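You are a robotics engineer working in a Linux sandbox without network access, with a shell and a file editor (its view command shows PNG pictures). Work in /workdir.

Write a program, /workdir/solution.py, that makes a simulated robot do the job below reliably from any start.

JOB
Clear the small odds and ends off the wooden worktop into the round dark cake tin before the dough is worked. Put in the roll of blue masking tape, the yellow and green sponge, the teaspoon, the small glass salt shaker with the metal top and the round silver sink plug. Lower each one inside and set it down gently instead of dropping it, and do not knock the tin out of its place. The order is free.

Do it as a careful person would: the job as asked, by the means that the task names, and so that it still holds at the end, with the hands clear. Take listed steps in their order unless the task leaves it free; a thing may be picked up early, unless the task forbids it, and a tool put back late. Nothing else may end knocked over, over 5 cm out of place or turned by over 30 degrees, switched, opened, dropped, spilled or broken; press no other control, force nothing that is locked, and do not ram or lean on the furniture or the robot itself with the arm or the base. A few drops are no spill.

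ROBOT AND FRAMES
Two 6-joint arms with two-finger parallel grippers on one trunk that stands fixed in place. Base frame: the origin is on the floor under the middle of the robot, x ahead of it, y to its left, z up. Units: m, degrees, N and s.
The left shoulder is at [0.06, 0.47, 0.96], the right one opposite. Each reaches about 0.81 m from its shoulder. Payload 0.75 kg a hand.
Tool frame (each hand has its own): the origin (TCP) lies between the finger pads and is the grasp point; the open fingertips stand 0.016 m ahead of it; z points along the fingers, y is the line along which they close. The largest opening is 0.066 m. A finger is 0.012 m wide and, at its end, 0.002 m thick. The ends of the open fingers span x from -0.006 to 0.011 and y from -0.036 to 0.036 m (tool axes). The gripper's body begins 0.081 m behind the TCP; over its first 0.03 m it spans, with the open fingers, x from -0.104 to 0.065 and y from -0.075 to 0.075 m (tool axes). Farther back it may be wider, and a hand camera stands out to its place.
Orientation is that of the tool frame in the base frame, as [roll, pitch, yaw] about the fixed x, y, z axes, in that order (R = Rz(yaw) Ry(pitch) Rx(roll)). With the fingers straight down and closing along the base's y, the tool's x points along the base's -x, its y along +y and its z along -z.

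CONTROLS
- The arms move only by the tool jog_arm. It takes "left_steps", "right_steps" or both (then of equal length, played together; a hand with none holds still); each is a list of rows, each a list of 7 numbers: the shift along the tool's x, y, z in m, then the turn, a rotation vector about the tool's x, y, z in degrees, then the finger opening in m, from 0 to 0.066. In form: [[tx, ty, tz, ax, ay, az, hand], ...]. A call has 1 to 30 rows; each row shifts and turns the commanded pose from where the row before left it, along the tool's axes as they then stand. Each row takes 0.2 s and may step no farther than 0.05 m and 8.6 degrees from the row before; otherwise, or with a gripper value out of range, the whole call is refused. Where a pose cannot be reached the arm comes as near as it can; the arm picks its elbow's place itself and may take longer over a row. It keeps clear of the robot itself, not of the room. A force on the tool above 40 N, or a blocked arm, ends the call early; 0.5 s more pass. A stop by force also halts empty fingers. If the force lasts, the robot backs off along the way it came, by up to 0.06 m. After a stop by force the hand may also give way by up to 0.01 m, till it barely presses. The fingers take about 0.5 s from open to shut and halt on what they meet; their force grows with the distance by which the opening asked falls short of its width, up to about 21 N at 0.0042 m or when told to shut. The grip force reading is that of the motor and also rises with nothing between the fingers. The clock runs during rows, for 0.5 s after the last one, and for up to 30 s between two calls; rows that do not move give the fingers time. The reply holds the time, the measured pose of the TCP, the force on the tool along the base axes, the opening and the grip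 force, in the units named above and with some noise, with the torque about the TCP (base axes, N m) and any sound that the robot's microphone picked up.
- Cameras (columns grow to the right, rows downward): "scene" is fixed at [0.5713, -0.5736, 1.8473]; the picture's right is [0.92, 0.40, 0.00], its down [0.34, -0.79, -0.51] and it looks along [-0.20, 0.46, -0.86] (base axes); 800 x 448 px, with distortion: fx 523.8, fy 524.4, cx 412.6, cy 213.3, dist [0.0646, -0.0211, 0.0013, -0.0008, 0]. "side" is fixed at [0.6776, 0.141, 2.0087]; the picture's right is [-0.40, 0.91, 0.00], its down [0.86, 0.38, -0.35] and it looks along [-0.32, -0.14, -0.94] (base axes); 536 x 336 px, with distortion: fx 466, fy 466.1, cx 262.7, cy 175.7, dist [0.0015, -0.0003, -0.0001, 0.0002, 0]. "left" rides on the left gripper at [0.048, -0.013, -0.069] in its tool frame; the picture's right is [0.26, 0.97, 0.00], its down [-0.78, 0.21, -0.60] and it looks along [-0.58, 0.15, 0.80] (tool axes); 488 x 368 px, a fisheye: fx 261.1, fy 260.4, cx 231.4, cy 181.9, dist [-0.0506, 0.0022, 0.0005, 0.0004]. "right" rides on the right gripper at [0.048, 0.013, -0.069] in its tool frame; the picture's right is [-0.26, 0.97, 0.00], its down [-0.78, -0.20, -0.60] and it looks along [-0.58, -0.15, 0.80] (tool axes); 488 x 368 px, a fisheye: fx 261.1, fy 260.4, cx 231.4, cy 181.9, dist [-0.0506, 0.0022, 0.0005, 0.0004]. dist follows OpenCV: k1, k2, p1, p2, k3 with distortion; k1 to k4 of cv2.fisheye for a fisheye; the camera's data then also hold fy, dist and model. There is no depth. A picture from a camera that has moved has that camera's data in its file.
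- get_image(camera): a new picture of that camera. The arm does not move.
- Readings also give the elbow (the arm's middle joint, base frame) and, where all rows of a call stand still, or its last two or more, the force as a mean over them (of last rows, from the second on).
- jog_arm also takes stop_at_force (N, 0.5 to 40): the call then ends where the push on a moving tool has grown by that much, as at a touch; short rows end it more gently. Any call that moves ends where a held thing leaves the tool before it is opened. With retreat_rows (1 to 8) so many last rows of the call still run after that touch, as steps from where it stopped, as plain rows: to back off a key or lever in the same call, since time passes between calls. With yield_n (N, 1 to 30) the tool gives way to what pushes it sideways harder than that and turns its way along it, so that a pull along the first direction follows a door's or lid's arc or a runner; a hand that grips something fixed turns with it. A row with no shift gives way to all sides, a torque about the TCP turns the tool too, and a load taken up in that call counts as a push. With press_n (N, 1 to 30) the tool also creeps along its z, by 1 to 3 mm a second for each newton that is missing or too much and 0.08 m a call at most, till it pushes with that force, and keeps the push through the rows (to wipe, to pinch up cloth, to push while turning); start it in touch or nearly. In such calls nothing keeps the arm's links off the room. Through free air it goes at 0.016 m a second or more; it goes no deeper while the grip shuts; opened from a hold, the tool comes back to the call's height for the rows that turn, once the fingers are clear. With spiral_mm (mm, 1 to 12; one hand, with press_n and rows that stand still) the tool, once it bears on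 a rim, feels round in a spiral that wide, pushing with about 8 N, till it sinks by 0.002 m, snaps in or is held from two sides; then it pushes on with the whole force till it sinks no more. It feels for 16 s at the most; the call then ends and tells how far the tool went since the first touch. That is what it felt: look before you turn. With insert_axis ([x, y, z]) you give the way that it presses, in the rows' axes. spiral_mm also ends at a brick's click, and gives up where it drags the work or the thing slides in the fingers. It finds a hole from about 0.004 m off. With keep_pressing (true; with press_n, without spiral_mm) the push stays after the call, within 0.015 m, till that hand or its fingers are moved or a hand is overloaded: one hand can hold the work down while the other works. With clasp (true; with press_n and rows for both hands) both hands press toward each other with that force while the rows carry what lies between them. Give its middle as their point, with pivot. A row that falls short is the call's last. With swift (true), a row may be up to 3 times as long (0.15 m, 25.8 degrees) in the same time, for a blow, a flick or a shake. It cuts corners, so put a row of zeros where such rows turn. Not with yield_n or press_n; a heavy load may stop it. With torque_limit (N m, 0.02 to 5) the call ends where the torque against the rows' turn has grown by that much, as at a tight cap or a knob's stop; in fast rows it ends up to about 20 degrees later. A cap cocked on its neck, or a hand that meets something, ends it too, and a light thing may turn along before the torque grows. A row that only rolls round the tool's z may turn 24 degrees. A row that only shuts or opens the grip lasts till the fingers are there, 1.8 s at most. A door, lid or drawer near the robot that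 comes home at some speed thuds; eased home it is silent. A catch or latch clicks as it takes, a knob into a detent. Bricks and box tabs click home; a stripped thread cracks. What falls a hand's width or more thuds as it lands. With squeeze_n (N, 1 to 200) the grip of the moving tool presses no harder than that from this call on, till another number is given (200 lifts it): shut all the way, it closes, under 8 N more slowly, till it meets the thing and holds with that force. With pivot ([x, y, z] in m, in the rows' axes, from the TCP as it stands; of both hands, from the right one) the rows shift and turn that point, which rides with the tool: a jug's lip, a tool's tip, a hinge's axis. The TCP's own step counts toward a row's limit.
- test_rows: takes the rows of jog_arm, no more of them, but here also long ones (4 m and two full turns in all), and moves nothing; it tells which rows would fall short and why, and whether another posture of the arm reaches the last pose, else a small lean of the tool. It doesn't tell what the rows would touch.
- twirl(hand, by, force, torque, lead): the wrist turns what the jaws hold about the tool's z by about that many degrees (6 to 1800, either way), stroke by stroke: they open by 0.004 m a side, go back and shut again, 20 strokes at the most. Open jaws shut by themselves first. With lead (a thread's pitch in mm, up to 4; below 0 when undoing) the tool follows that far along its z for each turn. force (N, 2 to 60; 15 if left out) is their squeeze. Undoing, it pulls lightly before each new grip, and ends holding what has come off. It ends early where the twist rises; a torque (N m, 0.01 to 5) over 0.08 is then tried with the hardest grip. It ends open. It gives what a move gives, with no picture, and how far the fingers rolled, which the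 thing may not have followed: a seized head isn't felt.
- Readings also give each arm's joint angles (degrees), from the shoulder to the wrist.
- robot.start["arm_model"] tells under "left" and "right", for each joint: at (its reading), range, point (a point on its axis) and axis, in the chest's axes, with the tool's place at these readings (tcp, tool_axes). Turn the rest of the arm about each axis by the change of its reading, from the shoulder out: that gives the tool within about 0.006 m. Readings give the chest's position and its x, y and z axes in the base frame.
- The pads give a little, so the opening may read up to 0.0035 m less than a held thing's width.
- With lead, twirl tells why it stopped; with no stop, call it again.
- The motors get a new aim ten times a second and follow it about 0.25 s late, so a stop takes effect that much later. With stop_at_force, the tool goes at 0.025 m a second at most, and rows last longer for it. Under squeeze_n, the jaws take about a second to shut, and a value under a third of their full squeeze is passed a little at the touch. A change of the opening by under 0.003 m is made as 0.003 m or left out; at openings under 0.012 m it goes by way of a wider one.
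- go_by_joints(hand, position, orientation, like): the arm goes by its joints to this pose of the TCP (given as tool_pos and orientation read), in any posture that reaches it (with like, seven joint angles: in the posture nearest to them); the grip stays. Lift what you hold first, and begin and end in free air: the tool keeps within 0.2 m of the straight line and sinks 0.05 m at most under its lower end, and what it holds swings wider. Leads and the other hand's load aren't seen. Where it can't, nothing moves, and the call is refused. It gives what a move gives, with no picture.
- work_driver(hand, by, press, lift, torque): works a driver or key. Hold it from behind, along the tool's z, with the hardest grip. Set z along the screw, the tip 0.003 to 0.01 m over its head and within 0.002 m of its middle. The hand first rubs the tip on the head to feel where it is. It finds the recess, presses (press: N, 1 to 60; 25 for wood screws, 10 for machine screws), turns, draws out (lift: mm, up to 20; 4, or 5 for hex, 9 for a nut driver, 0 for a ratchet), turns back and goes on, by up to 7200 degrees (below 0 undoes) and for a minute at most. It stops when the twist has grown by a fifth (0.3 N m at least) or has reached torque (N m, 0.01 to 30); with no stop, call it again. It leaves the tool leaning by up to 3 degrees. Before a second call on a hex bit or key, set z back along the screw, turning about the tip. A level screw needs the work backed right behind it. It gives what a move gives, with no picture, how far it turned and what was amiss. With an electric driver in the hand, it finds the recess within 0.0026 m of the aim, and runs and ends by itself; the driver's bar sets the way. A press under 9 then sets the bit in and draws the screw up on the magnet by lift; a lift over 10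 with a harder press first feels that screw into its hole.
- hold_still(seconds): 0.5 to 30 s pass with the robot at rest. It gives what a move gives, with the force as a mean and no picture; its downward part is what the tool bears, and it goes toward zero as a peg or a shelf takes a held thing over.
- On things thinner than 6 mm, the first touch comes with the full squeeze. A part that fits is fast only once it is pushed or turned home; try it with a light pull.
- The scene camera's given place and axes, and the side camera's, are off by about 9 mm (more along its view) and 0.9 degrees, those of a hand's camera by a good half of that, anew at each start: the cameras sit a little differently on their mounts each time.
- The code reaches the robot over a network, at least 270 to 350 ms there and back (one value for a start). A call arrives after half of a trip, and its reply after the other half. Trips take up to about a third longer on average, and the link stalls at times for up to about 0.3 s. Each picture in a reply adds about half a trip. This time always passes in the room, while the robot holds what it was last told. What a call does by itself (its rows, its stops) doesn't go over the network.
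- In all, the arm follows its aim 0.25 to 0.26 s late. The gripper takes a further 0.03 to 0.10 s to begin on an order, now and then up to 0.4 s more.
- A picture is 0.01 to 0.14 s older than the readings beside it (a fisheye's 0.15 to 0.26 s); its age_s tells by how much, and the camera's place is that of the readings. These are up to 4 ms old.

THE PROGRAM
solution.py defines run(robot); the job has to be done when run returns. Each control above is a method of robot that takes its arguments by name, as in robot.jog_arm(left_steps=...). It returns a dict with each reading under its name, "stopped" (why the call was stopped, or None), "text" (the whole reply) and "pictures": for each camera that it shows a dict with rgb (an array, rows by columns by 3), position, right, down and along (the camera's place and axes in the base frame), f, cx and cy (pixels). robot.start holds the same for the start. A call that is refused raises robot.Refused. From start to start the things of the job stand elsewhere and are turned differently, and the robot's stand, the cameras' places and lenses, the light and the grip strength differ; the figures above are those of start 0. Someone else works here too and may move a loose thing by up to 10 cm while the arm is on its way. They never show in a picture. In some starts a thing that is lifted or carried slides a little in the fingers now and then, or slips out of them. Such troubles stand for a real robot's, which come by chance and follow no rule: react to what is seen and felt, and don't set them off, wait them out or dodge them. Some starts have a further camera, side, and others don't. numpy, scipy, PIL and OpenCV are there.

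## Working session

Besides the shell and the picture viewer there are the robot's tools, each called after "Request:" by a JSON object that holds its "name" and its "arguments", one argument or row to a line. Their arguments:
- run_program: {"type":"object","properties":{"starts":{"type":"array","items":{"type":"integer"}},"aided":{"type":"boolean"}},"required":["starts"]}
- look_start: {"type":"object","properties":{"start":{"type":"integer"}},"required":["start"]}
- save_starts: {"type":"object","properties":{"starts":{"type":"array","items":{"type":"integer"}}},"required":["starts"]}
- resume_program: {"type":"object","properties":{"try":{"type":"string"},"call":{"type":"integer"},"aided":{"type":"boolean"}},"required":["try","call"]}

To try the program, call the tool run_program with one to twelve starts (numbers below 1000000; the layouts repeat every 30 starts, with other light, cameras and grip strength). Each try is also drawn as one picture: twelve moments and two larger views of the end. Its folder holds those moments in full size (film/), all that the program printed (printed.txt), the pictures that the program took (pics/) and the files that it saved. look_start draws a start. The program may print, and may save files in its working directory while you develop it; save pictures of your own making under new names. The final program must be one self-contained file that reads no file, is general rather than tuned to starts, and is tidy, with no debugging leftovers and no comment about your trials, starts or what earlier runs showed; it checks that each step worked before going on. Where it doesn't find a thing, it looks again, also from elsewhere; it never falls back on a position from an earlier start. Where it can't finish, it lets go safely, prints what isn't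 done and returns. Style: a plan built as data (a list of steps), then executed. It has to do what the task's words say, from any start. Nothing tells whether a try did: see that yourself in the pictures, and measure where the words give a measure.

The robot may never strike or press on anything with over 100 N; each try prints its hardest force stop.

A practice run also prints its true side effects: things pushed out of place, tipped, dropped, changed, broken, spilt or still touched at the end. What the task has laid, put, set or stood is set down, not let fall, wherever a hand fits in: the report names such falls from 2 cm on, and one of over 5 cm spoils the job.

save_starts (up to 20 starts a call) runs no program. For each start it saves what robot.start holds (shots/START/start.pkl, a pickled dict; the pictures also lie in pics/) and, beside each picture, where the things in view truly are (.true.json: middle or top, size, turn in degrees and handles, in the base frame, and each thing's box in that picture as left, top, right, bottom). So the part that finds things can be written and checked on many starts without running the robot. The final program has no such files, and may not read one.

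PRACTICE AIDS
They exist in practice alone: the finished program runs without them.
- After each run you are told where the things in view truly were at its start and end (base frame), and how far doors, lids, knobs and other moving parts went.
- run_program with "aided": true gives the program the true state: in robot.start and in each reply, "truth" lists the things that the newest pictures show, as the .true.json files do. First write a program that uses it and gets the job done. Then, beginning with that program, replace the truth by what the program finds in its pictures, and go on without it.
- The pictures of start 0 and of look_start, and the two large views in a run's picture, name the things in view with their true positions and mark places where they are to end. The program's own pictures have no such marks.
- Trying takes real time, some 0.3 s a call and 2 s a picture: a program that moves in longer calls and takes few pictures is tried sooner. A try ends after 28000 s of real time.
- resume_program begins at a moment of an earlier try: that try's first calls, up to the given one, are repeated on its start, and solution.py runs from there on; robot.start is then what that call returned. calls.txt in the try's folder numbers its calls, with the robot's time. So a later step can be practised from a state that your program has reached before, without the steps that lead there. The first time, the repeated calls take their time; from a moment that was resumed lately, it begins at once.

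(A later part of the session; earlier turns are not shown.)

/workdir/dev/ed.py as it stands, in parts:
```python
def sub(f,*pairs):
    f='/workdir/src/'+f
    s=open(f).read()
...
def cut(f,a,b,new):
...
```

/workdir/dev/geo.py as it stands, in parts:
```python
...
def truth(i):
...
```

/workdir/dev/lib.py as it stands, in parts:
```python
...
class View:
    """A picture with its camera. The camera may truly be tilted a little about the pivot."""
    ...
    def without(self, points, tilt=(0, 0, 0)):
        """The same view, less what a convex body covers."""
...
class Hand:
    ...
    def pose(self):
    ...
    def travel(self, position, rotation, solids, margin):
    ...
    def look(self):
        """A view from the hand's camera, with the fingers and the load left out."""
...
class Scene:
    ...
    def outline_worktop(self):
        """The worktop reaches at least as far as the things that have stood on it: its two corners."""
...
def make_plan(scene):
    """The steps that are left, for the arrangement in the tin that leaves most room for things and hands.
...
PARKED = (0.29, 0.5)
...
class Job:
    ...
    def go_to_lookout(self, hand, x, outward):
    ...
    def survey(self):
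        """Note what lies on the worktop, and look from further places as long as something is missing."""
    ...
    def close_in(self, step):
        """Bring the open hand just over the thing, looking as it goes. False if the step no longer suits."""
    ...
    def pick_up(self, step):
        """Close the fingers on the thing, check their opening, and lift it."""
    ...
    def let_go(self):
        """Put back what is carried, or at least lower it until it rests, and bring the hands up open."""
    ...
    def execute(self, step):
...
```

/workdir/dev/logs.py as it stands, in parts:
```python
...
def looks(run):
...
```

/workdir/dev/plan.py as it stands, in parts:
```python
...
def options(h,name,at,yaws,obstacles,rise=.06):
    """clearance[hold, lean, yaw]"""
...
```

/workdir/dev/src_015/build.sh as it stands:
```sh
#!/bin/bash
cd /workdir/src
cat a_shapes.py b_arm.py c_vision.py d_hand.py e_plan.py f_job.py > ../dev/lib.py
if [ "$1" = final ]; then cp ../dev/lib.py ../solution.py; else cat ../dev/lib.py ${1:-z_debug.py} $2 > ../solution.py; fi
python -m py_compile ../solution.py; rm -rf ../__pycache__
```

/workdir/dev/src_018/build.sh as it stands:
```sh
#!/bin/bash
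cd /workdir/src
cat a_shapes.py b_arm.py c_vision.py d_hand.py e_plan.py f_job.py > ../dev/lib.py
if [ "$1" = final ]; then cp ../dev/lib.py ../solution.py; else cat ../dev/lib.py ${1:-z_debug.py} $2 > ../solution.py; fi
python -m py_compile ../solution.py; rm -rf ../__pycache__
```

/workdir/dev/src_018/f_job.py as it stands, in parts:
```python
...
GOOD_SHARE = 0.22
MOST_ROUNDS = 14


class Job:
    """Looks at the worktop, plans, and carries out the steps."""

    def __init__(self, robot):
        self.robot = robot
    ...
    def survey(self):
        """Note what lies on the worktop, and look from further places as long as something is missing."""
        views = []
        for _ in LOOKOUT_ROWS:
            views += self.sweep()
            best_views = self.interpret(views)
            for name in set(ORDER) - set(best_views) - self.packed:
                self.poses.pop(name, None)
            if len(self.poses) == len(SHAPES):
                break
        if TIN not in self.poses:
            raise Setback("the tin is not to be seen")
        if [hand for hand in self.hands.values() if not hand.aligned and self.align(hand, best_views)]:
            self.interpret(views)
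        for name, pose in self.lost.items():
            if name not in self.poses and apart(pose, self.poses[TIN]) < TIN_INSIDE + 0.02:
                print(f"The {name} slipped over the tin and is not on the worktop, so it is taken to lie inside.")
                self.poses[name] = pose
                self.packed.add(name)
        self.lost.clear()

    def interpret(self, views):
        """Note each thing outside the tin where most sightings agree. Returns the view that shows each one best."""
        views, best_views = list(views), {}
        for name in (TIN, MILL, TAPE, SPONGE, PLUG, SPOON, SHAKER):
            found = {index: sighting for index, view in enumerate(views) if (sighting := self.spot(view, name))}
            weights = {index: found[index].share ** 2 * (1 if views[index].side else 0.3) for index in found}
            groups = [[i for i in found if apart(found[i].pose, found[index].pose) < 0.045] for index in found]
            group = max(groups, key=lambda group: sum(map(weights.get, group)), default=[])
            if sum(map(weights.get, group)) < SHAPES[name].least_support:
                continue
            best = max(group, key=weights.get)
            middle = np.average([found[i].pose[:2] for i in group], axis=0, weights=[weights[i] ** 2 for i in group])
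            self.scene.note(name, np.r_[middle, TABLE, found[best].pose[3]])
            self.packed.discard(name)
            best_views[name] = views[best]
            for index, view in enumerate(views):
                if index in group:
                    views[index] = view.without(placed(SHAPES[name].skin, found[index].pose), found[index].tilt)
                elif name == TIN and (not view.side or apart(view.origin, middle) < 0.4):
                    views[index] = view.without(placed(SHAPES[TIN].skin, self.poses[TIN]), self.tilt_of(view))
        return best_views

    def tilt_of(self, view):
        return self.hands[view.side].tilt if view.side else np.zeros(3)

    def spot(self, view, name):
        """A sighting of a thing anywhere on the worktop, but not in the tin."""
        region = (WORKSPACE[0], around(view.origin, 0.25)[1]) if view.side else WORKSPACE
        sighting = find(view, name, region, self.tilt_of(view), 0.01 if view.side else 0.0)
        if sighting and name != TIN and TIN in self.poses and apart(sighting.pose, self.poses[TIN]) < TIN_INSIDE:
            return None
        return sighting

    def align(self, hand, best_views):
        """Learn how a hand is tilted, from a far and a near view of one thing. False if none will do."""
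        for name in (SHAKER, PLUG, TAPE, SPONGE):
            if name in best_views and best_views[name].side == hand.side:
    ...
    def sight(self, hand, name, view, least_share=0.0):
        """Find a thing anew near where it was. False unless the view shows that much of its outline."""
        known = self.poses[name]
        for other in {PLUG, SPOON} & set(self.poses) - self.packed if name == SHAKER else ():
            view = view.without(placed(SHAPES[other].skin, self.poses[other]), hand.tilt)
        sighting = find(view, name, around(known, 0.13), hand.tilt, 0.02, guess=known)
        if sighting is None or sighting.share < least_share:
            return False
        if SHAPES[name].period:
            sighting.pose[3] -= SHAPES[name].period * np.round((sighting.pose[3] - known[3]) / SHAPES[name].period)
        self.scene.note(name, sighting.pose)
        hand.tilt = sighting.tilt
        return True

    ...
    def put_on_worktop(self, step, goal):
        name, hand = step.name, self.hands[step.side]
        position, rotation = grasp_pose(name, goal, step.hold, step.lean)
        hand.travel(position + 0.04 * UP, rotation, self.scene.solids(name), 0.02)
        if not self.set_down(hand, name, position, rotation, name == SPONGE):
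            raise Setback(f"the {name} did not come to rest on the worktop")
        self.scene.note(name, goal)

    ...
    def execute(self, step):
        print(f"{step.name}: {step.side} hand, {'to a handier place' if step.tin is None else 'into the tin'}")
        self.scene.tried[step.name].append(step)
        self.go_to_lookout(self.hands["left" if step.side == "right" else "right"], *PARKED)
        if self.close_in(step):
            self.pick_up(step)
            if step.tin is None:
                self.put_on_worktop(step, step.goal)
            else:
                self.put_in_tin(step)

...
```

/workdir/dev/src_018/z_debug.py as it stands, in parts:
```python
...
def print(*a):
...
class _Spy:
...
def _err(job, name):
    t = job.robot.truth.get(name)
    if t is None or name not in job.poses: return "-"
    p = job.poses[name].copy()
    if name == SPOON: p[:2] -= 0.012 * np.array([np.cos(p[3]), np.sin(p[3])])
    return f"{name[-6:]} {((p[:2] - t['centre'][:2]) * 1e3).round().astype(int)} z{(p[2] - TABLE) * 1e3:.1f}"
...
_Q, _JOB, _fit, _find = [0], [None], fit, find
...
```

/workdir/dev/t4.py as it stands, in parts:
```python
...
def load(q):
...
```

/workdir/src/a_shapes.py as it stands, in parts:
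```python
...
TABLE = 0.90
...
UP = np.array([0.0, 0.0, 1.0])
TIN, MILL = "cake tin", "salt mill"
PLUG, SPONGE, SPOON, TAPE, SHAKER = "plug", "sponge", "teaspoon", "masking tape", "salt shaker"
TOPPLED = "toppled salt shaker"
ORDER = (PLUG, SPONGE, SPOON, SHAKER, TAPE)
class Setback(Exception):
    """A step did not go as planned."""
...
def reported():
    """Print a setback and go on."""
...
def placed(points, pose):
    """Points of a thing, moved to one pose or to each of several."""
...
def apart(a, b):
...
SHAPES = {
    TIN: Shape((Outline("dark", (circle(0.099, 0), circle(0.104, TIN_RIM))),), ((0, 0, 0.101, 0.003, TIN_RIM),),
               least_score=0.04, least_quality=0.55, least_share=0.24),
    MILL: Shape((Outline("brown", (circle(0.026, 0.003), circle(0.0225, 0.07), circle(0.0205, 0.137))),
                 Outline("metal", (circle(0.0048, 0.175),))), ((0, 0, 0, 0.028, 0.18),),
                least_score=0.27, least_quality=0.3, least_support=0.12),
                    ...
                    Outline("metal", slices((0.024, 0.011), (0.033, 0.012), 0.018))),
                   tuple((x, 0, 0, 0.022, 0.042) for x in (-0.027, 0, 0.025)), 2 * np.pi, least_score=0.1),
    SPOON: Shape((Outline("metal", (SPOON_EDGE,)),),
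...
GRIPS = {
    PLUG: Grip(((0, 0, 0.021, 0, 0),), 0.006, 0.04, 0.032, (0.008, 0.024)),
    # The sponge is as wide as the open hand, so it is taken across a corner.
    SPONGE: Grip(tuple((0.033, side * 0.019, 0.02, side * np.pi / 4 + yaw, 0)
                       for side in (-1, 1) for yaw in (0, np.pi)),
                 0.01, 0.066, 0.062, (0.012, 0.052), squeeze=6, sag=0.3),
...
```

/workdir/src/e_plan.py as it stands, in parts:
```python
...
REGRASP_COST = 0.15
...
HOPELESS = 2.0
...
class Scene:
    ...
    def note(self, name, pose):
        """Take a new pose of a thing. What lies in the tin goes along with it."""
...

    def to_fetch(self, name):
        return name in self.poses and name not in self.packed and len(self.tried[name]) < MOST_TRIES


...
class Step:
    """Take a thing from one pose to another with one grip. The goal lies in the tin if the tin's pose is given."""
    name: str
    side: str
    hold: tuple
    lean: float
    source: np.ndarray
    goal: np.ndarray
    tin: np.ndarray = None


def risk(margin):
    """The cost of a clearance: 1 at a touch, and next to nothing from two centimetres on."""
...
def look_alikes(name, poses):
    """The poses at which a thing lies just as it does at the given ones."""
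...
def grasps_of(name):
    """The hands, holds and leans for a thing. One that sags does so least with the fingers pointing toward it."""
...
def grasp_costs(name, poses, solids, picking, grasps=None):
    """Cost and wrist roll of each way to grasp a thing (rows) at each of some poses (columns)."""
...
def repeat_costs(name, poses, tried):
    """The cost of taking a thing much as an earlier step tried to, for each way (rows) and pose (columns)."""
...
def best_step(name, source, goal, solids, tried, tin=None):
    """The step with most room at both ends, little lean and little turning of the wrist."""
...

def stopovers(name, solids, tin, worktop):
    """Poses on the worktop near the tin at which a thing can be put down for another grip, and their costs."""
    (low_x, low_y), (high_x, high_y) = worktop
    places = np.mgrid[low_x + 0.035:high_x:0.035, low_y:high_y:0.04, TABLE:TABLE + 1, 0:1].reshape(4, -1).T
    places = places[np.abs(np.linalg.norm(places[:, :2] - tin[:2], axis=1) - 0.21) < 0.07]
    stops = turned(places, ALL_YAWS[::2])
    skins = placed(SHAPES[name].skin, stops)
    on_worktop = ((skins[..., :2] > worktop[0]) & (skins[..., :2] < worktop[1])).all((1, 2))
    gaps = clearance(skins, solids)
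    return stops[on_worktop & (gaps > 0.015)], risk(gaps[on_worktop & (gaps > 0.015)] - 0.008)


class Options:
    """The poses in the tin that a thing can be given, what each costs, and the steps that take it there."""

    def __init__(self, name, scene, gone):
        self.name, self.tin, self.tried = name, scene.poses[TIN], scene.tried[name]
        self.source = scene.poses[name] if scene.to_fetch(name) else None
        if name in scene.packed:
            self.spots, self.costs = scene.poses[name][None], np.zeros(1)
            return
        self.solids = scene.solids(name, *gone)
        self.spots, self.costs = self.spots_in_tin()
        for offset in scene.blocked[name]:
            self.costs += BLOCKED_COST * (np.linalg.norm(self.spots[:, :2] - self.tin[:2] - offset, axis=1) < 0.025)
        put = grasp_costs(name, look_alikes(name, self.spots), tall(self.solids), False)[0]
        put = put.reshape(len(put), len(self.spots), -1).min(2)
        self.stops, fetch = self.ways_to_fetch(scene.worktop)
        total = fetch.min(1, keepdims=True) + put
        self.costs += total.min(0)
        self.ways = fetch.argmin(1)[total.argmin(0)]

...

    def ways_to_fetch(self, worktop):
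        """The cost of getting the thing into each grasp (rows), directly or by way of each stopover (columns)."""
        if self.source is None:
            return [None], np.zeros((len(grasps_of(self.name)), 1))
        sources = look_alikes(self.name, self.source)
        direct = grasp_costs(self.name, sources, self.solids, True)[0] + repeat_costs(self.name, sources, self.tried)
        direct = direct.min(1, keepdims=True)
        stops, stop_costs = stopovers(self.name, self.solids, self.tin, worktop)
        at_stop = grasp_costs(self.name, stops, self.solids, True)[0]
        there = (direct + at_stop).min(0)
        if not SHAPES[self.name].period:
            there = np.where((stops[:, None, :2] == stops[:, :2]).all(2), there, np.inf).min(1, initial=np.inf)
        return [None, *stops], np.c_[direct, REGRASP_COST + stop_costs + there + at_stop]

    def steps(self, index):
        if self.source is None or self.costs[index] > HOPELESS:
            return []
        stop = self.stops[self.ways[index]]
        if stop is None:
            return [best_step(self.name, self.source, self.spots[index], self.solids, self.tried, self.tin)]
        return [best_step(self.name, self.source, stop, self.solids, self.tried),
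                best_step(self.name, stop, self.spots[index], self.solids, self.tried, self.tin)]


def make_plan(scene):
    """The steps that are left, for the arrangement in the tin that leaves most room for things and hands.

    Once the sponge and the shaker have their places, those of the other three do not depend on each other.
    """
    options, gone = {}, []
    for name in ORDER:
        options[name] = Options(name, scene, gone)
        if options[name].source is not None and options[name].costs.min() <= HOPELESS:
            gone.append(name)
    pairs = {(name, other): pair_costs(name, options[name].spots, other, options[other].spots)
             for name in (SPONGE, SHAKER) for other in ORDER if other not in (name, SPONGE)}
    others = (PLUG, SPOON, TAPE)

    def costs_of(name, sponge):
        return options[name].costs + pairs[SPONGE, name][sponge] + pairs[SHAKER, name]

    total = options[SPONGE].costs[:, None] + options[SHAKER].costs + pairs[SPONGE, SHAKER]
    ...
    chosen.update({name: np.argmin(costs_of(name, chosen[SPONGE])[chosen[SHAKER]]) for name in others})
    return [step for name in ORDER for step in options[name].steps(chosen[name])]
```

```bash
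cd /workdir/src; PYTHONPATH=../dev python - <<'E'
from ed import *
sub('e_plan.py',
('''    def to_fetch(self, name):''','''    def missing(self):
        return {TIN, MILL, *ORDER} - {SHAKER if name == TOPPLED else name for name in self.poses}

    def to_fetch(self, name):'''),
('''    tin: np.ndarray = None

''','''    tin: np.ndarray = None
    stand_up: bool = False

'''),
('''def stopovers(name, solids, tin, worktop):
    """Poses on the worktop near the tin at which a thing can be put down for another grip, and their costs."""
    (low_x, low_y), (high_x, high_y) = worktop
''','''def stopovers(name, scene, solids):
    """Poses on the worktop near the tin at which a thing can be put down for another grip, and their costs."""
    (low_x, low_y), (high_x, high_y) = worktop = scene.worktop
'''),
('''places[:, :2] - tin[:2], axis=1) - 0.21''','''places[:, :2] - scene.poses[TIN][:2], axis=1) - 0.21'''),
('''class Options:
''','''def ways_to_fetch(name, scene, solids):
    """None and the stopovers, and the cost of getting a thing into each grasp (rows) by way of each (columns)."""
    if not scene.to_fetch(name):
        return [None], np.zeros((len(grasps_of(name)), 1))
    sources = look_alikes(name, scene.poses[name])
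    direct = grasp_costs(name, sources, solids, True)[0] + repeat_costs(name, sources, scene.tried[name])
    direct = direct.min(1, keepdims=True)
    stops, stop_costs = stopovers(name, scene, solids)
    at_stop = grasp_costs(name, stops, solids, True)[0]
    there = (direct + at_stop).min(0)
    if not SHAPES[name].period:
        there = np.where((stops[:, None, :2] == stops[:, :2]).all(2), there, np.inf).min(1, initial=np.inf)
    return [None, *stops], np.c_[direct, REGRASP_COST + stop_costs + there + at_stop]


def stood_up(side, hold, lean):
    """What a grasp of the toppled shaker becomes when the hand has turned it upright."""
    return side, (0, 0, SHAPES[SHAKER].height / 2 + hold[0], hold[3], 0), lean + np.cos(hold[3]) * np.pi / 2


def steps_to_stand_up(scene):
    """The steps that stand a toppled shaker on its foot, after turning it on the worktop if need be."""
    source, solids, grasps = scene.poses[TOPPLED], scene.solids(TOPPLED), grasps_of(TOPPLED)
    stands, stand_costs = stopovers(SHAKER, scene, solids)
    put = grasp_costs(SHAKER, stands, solids, True, [stood_up(*grasp) for grasp in grasps])[0] + stand_costs
    stops, fetch = ways_to_fetch(TOPPLED, scene, solids)
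    total = fetch.min(1) + put.min(1, initial=np.inf)
    if total.min() > HOPELESS:
        return []
    best = total.argmin()
    stop = stops[fetch[best].argmin()]
    steps = [] if stop is None else [best_step(TOPPLED, source, stop, solids, scene.tried[TOPPLED])]
    start = source if stop is None else stop
    way = np.hypot(*(stands - start).T[:2]) - 0.1 * np.cos(stands[:, 3] - start[3])
    return [*steps, Step(TOPPLED, *grasps[best], start, stands[np.argmin(put[best] + 0.03 * way)], stand_up=True)]


class Options:
'''),
('''self.ways_to_fetch(scene.worktop)''','''ways_to_fetch(name, scene, self.solids)'''),
('''    return [step for name in ORDER for step in options[name].steps(chosen[name])]''',
'''    first = steps_to_stand_up(scene) if scene.to_fetch(TOPPLED) else []
    return first + [step for name in ORDER for step in options[name].steps(chosen[name])]'''))
cut('e_plan.py','    def ways_to_fetch(self, worktop):','    def steps(self, index):','')
cut('f_job.py','    def interpret(self, views):','    def tilt_of(','''    def agreeing(self, views, name):
        """The sightings of a thing at the place for which there is most support, by the number of their view."""
        found = {index: sighting for index, view in enumerate(views) if (sighting := self.spot(view, name))}
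        groups = [{index: other for index, other in found.items() if apart(other.pose, sighting.pose) < 0.045}
                  for sighting in found.values()]
        return max(groups, key=support_of, default={})

    def interpret(self, views):
        """Note each thing outside the tin where most sightings agree. Returns the view that shows each one best."""
        views, best_views = list(views), {}
        for rivals in ((TIN,), (MILL,), (TAPE,), (SPONGE,), (PLUG,), (SPOON,), (SHAKER, TOPPLED)):
            name, group = max(((name, self.agreeing(views, name)) for name in rivals), key=lambda r: support_of(r[1]))
            if support_of(group) < SHAPES[name].least_support:
                continue
            weights = {index: sighting.share ** 4 for index, sighting in group.items()}
            middle = np.average([group[index].pose[:2] for index in weights], axis=0, weights=list(weights.values()))
            best = max(weights, key=weights.get)
            self.scene.note(name, np.r_[middle, TABLE, group[best].pose[3]])
            self.packed.difference_update(rivals)
            best_views[name] = views[best]
            for index, view in enumerate(views):
                if index in group:
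                    views[index] = view.without(placed(SHAPES[name].skin, group[index].pose), group[index].tilt)
                elif name == TIN and (not view.side or apart(view.origin, middle) < 0.4):
                    views[index] = view.without(placed(SHAPES[TIN].skin, self.poses[TIN]), self.tilt_of(view))
        return best_views

''')
sub('f_job.py',
('''MOST_ROUNDS = 14

''','''MOST_ROUNDS = 14


def support_of(sightings):
    return sum(sighting.share ** 2 for sighting in sightings.values())

'''),
('''        """A sighting of a thing anywhere on the worktop, but not in the tin."""
''','''        """A sighting of a thing anywhere on the worktop, but not in the tin. A fixed camera's counts for less."""
'''),
('''            return None
        return sighting

''','''            return None
        if sighting and not view.side:
            sighting.share *= 0.55
        return sighting

'''),
('''set(ORDER) - set(best_views) - self.packed:''','''set(GRIPS) - set(best_views) - self.packed:'''),
('''            if len(self.poses) == len(SHAPES):''','''            if not self.scene.missing():'''),
('''            if name not in self.poses and apart(pose''','''            if name in self.scene.missing() and apart(pose'''),
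('''- self.packed if name == SHAKER else ():''','''- self.packed if name in (SHAKER, TOPPLED) else ():'''),
('''        hand.travel(position + 0.04 * UP, rotation, self.scene.solids(name), 0.02)
''','''        hand.travel(position + (0.035 + SHAPES[name].height - step.hold[2]) * UP, rotation, self.scene.solids(name), 0.02)
'''),
('''            if step.tin is None:
                self.put_on_worktop(step, step.goal)
''','''            if step.stand_up:
                upright = Step(SHAKER, *stood_up(step.side, step.hold, step.lean), step.source, step.goal)
                self.put_on_worktop(upright, step.goal)
            elif step.tin is None:
                self.put_on_worktop(step, step.goal)
'''))
sub('f_job.py',
('''        hand.travel(position + (0.035 + SHAPES[name].height - step.hold[2]) * UP, rotation, self.scene.solids(name), 0.02)
''','''        over = position + (SHAPES[name].height - step.hold[2] + 0.035) * UP
        hand.travel(over, rotation, self.scene.solids(name), 0.02)
'''))
E
./build.sh; awk 'length>120{print FILENAME": "FNR}' [a-f]_*.py
cd ../dev; cat > f5.py <<'E'
from logs import *
import geo
class R: pass
sup={}
_ag=Job.agreeing
def ag(s,v,n):
    g=_ag(s,v,n);sup[n]=(round(support_of(g),2),len(g));return g
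Job.agreeing=ag
for run in sys.argv[1:]:
    log=pickle.load(open(f'/workdir/runs/{run}/log.pkl','rb'))
    L=looks(run);k=0;i=0;ev=[e for e in log if e[0] in('look','fixed')]
    for n,e in enumerate(ev):
        if e[0]=='look': k+=1
        elif ev[n-1][0]=='look':
            i+=1
            if i>5: break
            views=L[k-8:k]+[View(f[1]) for f in ev[n:n+2] if f[0]=='fixed'];v=L[k-1]
            r=R();r.start=geo.start(0);j=Job(r);t0=time.time()
            for w in views[:8]: j.hands[w.side].tilt=w.tilt
            j.poses.update({a:v.poses[a] for a in v.packed|({TIN}&set(v.poses))});j.packed|=v.packed
            j.interpret(views)
            print(run,k,'in' if SHAKER in v.packed else 'out',sup[SHAKER],sup[TOPPLED],'TOPPLED '+str(j.poses[TOPPLED].round(3)) if TOPPLED in j.poses else '',j.scene.missing() or '',j.packed^v.packed or '',round(time.time()-t0),flush=True)
E
ls -d ../runs/01[68]_* | xargs -n1 basename > /tmp/runs.txt; (sed -n '1~2p' /tmp/runs.txt | xargs env OMP_NUM_THREADS=1 python f5.py > /tmp/f5a.txt 2>&1 &  sed -n '2~2p' /tmp/runs.txt | xargs env OMP_NUM_THREADS=1 python f5.py > /tmp/f5b.txt 2>&1 ; wait); cat /tmp/f5a.txt /tmp/f5b.txt
```

```text
Still running in the background as job /tmp/bash_jobs.1000/dc533b2ea125 (pid 7651).
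```

```bash
cat /tmp/bash_jobs.1000/dc533b2ea125/stdout /tmp/bash_jobs.1000/dc533b2ea125/stderr | cut -c1-150
```

```text
016_start15 8 out (1.55, 5) (0.13, 1)    32
016_start15 43 out (0.91, 4) (0, 0)    31
016_start15 65 in (0, 0) (0, 0)    34
016_start18 8 out (2.01, 5) (0.08, 1)    37
016_start18 49 in (0, 0) (0, 0)    36
016_start23 8 out (1.55, 5) (0.07, 1)    35
016_start23 31 out (0.64, 2) (0.08, 1)    34
016_start23 59 in (0, 0) (0, 0)    35
016_start34 8 out (0.76, 4) (0.06, 1)  {'salt mill'}  34
016_start34 16 out (1.27, 5) (0, 0)    32
016_start34 58 in (0, 0) (0, 0)    33
016_start39 8 out (1.55, 5) (0, 0)    33
016_start39 50 in (0, 0) (0, 0)    33
016_start56 8 out (1.02, 4) (0, 0)    35
016_start56 51 in (0, 0) (0, 0)    32
018_start100 8 out (1.59, 5) (0, 0)    32
018_start100 30 out (0.58, 3) (0, 0)    32
018_start100 60 in (0, 0) (0.03, 1)    31
018_start104 8 out (1.04, 3) (0.08, 1)    32
018_start104 20 out (0.93, 3) (0, 0)    31
018_start104 63 in (0, 0) (0, 0)    30
018_start64 8 out (0.87, 4) (0.33, 2)  {'salt mill'}  29
018_start64 16 out (1.5, 4) (0.03, 1)    29
018_start64 57 in (0, 0) (0, 0)    30
018_start74 8 out (0.93, 3) (0.07, 1)    32
018_start74 54 in (0, 0) (0, 0)    32
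018_start86 8 out (0.44, 2) (0, 0)    34
018_start86 31 out (0.91, 4) (0, 0)    32
018_start86 41 out (0.78, 3) (0, 0)    30
018_start86 86 in (0.05, 1) (0, 0)    30
018_start88 8 out (1.69, 4) (0, 0)    30
018_start88 50 in (0, 0) (0, 0)    30
016_start16 8 out (1.11, 3) (0, 0)    32
016_start16 49 in (0.06, 1) (0.07, 1)    31
016_start19 8 out (1.76, 3) (0, 0)    35
016_start19 50 in (0, 0) (0, 0)    37
016_start32 8 out (1.0, 4) (0.06, 1)    37
016_start32 43 out (1.1, 4) (0, 0)    33
016_start32 63 in (0, 0) (0, 0)    33
016_start37 8 out (0.65, 3) (0.14, 1)    35
016_start37 42 in (0, 0) (0, 0)    33
016_start37 58 in (0, 0) (0, 0)    32
016_start43 8 out (1.14, 4) (0.12, 1)    34
016_start43 49 in (0, 0) (0, 0)    33
016_start58 8 out (1.71, 5) (0.07, 1)    34
016_start58 48 in (0, 0) (0, 0)    34
018_start101 8 out (1.3, 5) (0.13, 2)    32
018_start101 36 out (0.25, 2) (1.19, 4) TOPPLED [0.45  0.127 0.9   0.545]   31
018_start101 44 out (0.12, 1) (1.38, 4) TOPPLED [0.453 0.133 0.9   0.519]   32
018_start101 53 out (0.13, 1) (1.52, 4) TOPPLED [0.452 0.126 0.9   0.521]   31
018_start101 61 out (0.25, 2) (1.08, 4) TOPPLED [0.449 0.126 0.9   0.551]   32
018_start60 8 out (0.78, 4) (0, 0)    31
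018_start60 39 out (1.82, 5) (0, 0)    30
018_start60 63 in (0, 0) (0, 0)    29
018_start72 8 out (1.77, 5) (0.23, 1)    30
018_start72 39 out (1.91, 5) (0, 0)    31
018_start72 61 in (0, 0) (0, 0)    31
018_start80 8 out (1.03, 2) (0.09, 1)  {'teaspoon'}  32
018_start80 16 out (1.21, 2) (0.09, 1)    34
018_start80 57 in (0, 0) (0, 0)    31
018_start87 8 out (0.98, 3) (0, 0)    30
018_start87 23 out (1.3, 4) (0, 0)    30
018_start87 48 out (0.46, 2) (0, 0)    30
018_start87 72 in (0, 0) (0, 0)    30
018_start89 8 out (1.12, 4) (0.26, 1)    30
018_start89 49 in (0.06, 1) (0, 0)    29
```

```bash
cd /workdir/src; PYTHONPATH=../dev python - <<'E'
from ed import *
sub('a_shapes.py',('''2 * np.pi, least_score=0.1),''','''2 * np.pi, least_support=0.5),'''))
sub('z_debug.py',('''    t = job.robot.truth.get(name)
''','''    t = job.robot.truth.get(SHAKER if name == TOPPLED else name)
'''))
E
cat > x2.py <<'E'


def _lay_down(job, rng, again):
    scene = job.scene; solids = scene.solids(SHAKER); G = grasps_of(TOPPLED); U = [stood_up(*g) for g in G]
    sources = look_alikes(SHAKER, job.poses[SHAKER])
    pick = grasp_costs(SHAKER, sources, solids, True, U)[0]
    stops, sc = stopovers(TOPPLED, scene, solids)
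    put = grasp_costs(TOPPLED, stops, solids, True)[0] + sc
    total = pick.min(1, keepdims=True) + put
    good = np.argwhere(total < total.min() + 0.02); g, s = good[rng.integers(len(good))]
    step = Step(SHAKER, *U[g], sources[pick[g].argmin()], stops[s])
    print("HARNESS lay down", step.side, round(np.degrees(step.lean)), stops[s].round(3))
    job.go_to_lookout(job.hands["left" if step.side == "right" else "right"], *PARKED)
    if not job.close_in(step): raise Setback("harness")
    job.pick_up(step); job.put_on_worktop(Step(TOPPLED, *G[g], step.source, stops[s]), stops[s])
    if again:
        direct = grasp_costs(TOPPLED, stops[s][None], solids, True)[0]
        stands, stc = stopovers(SHAKER, scene, solids)
        up = (grasp_costs(SHAKER, stands, solids, True, U)[0] + stc).min(1, keepdims=True)
        good = np.nonzero(((direct + put).min(0) < 0.04) & ((put + up).min(0) > 0.3))[0]
        if len(good):
            print("HARNESS turn away")
            job.execute(best_step(TOPPLED, stops[s], stops[rng.choice(good)], solids, []))
def _true(job, word):
    t = job.robot.truth.get(SHAKER, {}); print("HARNESS", word, t.get("centre"), "tilt", t.get("tilt"))
_pw = Job.put_on_worktop
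def _put(j, s, g):
    _pw(j, s, g); j.hands[s.side].look(); _true(j, f"put {s.name} at {g.round(3)}")
Job.put_on_worktop = _put
def run(robot):
    job = _JOB[0] = Job(_Spy(robot)); rng = np.random.default_rng(int(abs(robot.start["left_ft_force"][0] * 100 + robot.start["right_ft_force"][1] * 1000)))
    try:
        job.survey(); job.scene.outline_worktop()
        for again in (0, 1):
            with reported():
                _lay_down(job, rng, again)
            job.let_go()
            for _ in range(3):
                with reported():
                    job.survey()
                    if TOPPLED not in job.poses: print("HARNESS not toppled", SHAKER in job.poses); break
                    while TOPPLED in job.poses:
                        plan = make_plan(job.scene); assert plan[0].name == TOPPLED
                        job.execute(plan[0])
                    break
                job.let_go()
            job.scene.tried[TOPPLED].clear()
        job.execute([s for s in make_plan(job.scene) if s.name == SHAKER][0])
    except Exception: print(_tb.format_exc())
    finally: _pk.dump(_LOG, open("log.pkl", "wb"))
E
./build.sh z_debug.py x2.py; awk 'length>120{print FILENAME": "FNR}' [a-f]_*.py
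```

```text
(no output)
```

Request:
{"name": "run_program", "arguments": {
  "starts": [1,7,13,22],
  "aided": true
}}

```text
start 1: the program ran to its end; ended at 582 s after 207 calls; force stops 0; side effects: none; picture: runs/019_start1/film.png
truly, at the start (base frame, m): masking tape middle [0.445, 0.431, 0.912], turned -25.0 degrees; cake tin middle [0.402, -0.024, 0.937], turned -78.0 degrees; sponge middle [0.43, -0.4, 0.916]; teaspoon middle [0.434, 0.239, 0.907], turned 19.0 degrees; salt shaker middle [0.31, 0.196, 0.944], turned 24.0 degrees; plug middle [0.328, -0.25, 0.913], turned -14.0 degrees
truly, at the end (base frame, m): masking tape middle [0.445, 0.431, 0.912], turned -25.0 degrees; cake tin middle [0.402, -0.024, 0.937], turned -78.0 degrees; sponge middle [0.43, -0.4, 0.916]; teaspoon middle [0.434, 0.239, 0.907], turned 19.0 degrees; salt shaker middle [0.381, -0.083, 0.948], turned -10.0 degrees; plug middle [0.328, -0.25, 0.913], turned -14.0 degrees; kitchen scale tare button middle [0.309, 0.755, 0.919], slid to -0.0 (shut 0.0, open 0.002); kitchen scale middle [0.395, 0.81, 0.909], turned -90.0 degrees
truly, parts that move: kitchen scale tare button slides from 0 (shut) to 2 (open) mm: -0 at the start, -0 to -0 on the way, -0 at the end
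HARNESS lay down right 55 [ 0.428 -0.235  0.9    5.76 ]
HARNESS put toppled salt shaker at [ 0.428 -0.235  0.9    5.76 ] [0.427, -0.234, 0.919] tilt 93
toppled salt shaker: right hand, to a handier place
HARNESS put salt shaker at [ 0.428 -0.235  0.9    0.   ] [0.436, -0.231, 0.944] tilt 0
HARNESS lay down right 55 [ 0.463 -0.195  0.9    4.189]
HARNESS put toppled salt shaker at [ 0.463 -0.195  0.9    4.189] [0.461, -0.189, 0.918] tilt 93
HARNESS turn away
toppled salt shaker: right hand, to a handier place
toppled salt shaker: right hand, to a handier place
Setback: the toppled salt shaker is not where it was
toppled salt shaker: right hand, to a handier place
HARNESS put salt shaker at [ 0.463 -0.195  0.9    2.094] [0.459, -0.189, 0.944] tilt 0

start 7: the program ran to its end; ended at 566 s after 202 calls; force stops 0; side effects: none; picture: runs/019_start7/film.png
truly, at the start (base frame, m): masking tape middle [0.319, 0.438, 0.912], turned 104.0 degrees; cake tin middle [0.383, 0.01, 0.937], turned -90.0 degrees; sponge middle [0.407, -0.242, 0.916]; teaspoon middle [0.39, 0.224, 0.907], turned -64.0 degrees; salt shaker middle [0.243, 0.157, 0.944], turned 133.0 degrees; plug middle [0.287, -0.206, 0.913], turned 118.0 degrees; salt mill middle [0.4, -0.48, 0.99], turned -90.0 degrees
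truly, at the end (base frame, m): masking tape middle [0.319, 0.438, 0.912], turned 104.0 degrees; cake tin middle [0.383, 0.01, 0.937], turned -90.0 degrees; sponge middle [0.407, -0.242, 0.916]; teaspoon middle [0.39, 0.224, 0.907], turned -64.0 degrees; salt shaker middle [0.364, -0.05, 0.948], turned -15.0 degrees; plug middle [0.287, -0.206, 0.913], turned 118.0 degrees; salt mill middle [0.4, -0.48, 0.99], turned -90.0 degrees
truly, parts that move: kitchen scale tare button slides from 0 (shut) to 2 (open) mm: -0 at the start, -0 to -0 on the way, -0 at the end; left pantry cupboard door turns from 0 (shut) to 108 (open) degrees: 0 at the start, 0 to 0 on the way, 0 at the end
HARNESS lay down left 60 [0.286 0.218 0.9   0.   ]
Setback: harness
HARNESS not toppled True
HARNESS lay down left -40 [0.286 0.178 0.9   0.524]
HARNESS put toppled salt shaker at [0.286 0.178 0.9   0.524] [0.283, 0.184, 0.918] tilt 93
HARNESS turn away
toppled salt shaker: left hand, to a handier place
HARNESS put toppled salt shaker at [0.321 0.218 0.9   5.236] [0.324, 0.226, 0.918] tilt 93
toppled salt shaker: left hand, to a handier place
HARNESS put toppled salt shaker at [0.251 0.218 0.9   4.189] [0.258, 0.226, 0.918] tilt 93
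toppled salt shaker: left hand, to a handier place
toppled salt shaker: left hand, to a handier place
HARNESS put salt shaker at [0.251 0.218 0.9   4.189] [0.243, 0.213, 0.944] tilt 0

start 13: the program ran to its end; ended at 379 s after 123 calls; force stops 0; side effects: none; picture: runs/019_start13/film.png
truly, at the start (base frame, m): masking tape middle [0.426, 0.355, 0.912], turned 93.0 degrees; cake tin middle [0.384, -0.053, 0.937], turned 94.0 degrees; sponge middle [0.49, -0.24, 0.916]; teaspoon middle [0.383, 0.133, 0.907], turned 9.0 degrees; salt shaker middle [0.379, 0.208, 0.944], turned 83.0 degrees; plug middle [0.396, -0.255, 0.913], turned -51.0 degrees; salt mill middle [0.45, -0.48, 0.99], turned -90.0 degrees
truly, at the end (base frame, m): masking tape middle [0.426, 0.355, 0.912], turned 93.0 degrees; cake tin middle [0.384, -0.053, 0.937], turned 94.0 degrees; sponge middle [0.49, -0.24, 0.916]; teaspoon middle [0.338, 0.086, 0.907], turned 5.0 degrees; salt shaker middle [0.305, 0.173, 0.944], turned -70.0 degrees; plug middle [0.396, -0.255, 0.913], turned -51.0 degrees; kitchen scale tare button middle [0.309, 0.805, 0.919], slid to -0.0 (shut 0.0, open 0.002)
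truly, parts that move: kitchen scale tare button slides from 0 (shut) to 2 (open) mm: -0 at the start, -0 to -0 on the way, -0 at the end
HARNESS lay down left -50 [0.342 0.177 0.9   3.142]
HARNESS put toppled salt shaker at [0.342 0.177 0.9   3.142] [0.34, 0.187, 0.919] tilt 93
toppled salt shaker: left hand, to a handier place
toppled salt shaker: left hand, to a handier place
HARNESS put salt shaker at [0.307 0.177 0.9   3.665] [0.305, 0.173, 0.944] tilt 0
HARNESS lay down right 65 [ 0.412 -0.343  0.9    3.142]
Setback: harness
HARNESS not toppled True
Traceback (most recent call last):
  File "solution.py", line 1457, in run
    job.execute([s for s in make_plan(job.scene) if s.name == SHAKER][0])
    ~~~~~~~~~~~^^^^^^^^^^^^^^^^^^^^^^^^^^^^^^^^^^^^^^^^^^^^^^^^^^^^^^^^^^
  File "solution.py", line 1388, in _execute
    print(f"   step lean {np.degrees(s.lean):.0f} hold {np.round(s.hold, 3).tolist()} room {j.room_to_pick(s) * 1e3:.0f}/{grasp_room(s.side, s.name, s.goal[None], s.hold, s.lean, tall(j.scene.solids(s.name)), False)[0][0] * 1e3:.0f} from {s.source.round(3).tolist()} to {s.goal.round(3).tolist()}"); _exec(j, s)
                                                                                                                                                                                                                                                                                                            ~~~~~^^^^^^
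  File "solution.py", line 1304, in execute
    if self.close_in(step):
       ~~~~~~~~~~~~~^^^^^^
  File "solution.py", line 1144, in close_in
    raise Setback(f"the {name} is not where it was")
<run_path>.Setback: the salt shaker is not where it was

start 22: the program ran to its end; ended at 544 s after 184 calls; force stops 0; side effects: none; picture: runs/019_start22/film.png
truly, at the start (base frame, m): masking tape middle [0.422, 0.393, 0.912], turned 130.0 degrees; cake tin middle [0.383, -0.134, 0.937], turned 9.0 degrees; sponge middle [0.466, -0.44, 0.916]; teaspoon middle [0.425, 0.11, 0.907], turned -103.0 degrees; salt shaker middle [0.348, 0.026, 0.944], turned -41.0 degrees; plug middle [0.328, -0.427, 0.913], turned -164.0 degrees; kitchen scale tare button middle [0.309, 0.705, 0.919], slid to -0.0 (shut 0.0, open 0.002); kitchen scale middle [0.395, 0.76, 0.909], turned -90.0 degrees; salt mill middle [0.45, -0.58, 0.99], turned -90.0 degrees
truly, at the end (base frame, m): masking tape middle [0.422, 0.393, 0.912], turned 130.0 degrees; cake tin middle [0.383, -0.134, 0.937], turned 9.0 degrees; sponge middle [0.466, -0.44, 0.916]; teaspoon middle [0.425, 0.11, 0.907], turned -103.0 degrees; salt shaker middle [0.501, 0.07, 0.944], turned 81.0 degrees; plug middle [0.328, -0.427, 0.913], turned -164.0 degrees; kitchen scale tare button middle [0.309, 0.705, 0.919], slid to -0.0 (shut 0.0, open 0.002); kitchen scale middle [0.395, 0.76, 0.909], turned -90.0 degrees
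truly, parts that move: kitchen scale tare button slides from 0 (shut) to 2 (open) mm: -0 at the start, -0 to -0 on the way, -0 at the end; top tool unit drawer slides from 0 (shut) to 475 (open) mm: 0 at the start, 0 to 0 on the way, 0 at the end
HARNESS lay down left 50 [0.488 0.028 0.9   1.571]
HARNESS put toppled salt shaker at [0.488 0.028 0.9   1.571] [0.494, 0.027, 0.918] tilt 93
toppled salt shaker: left hand, to a handier place
toppled salt shaker: left hand, to a handier place
HARNESS put salt shaker at [0.488 0.108 0.9   0.524] [0.495, 0.112, 0.944] tilt 0
HARNESS lay down left -50 [0.488 0.068 0.9   1.571]
HARNESS put toppled salt shaker at [0.488 0.068 0.9   1.571] [0.488, 0.071, 0.918] tilt 93
toppled salt shaker: left hand, to a handier place
toppled salt shaker: left hand, to a handier place
HARNESS put salt shaker at [0.488 0.068 0.9   0.   ] [0.501, 0.07, 0.944] tilt 0
```

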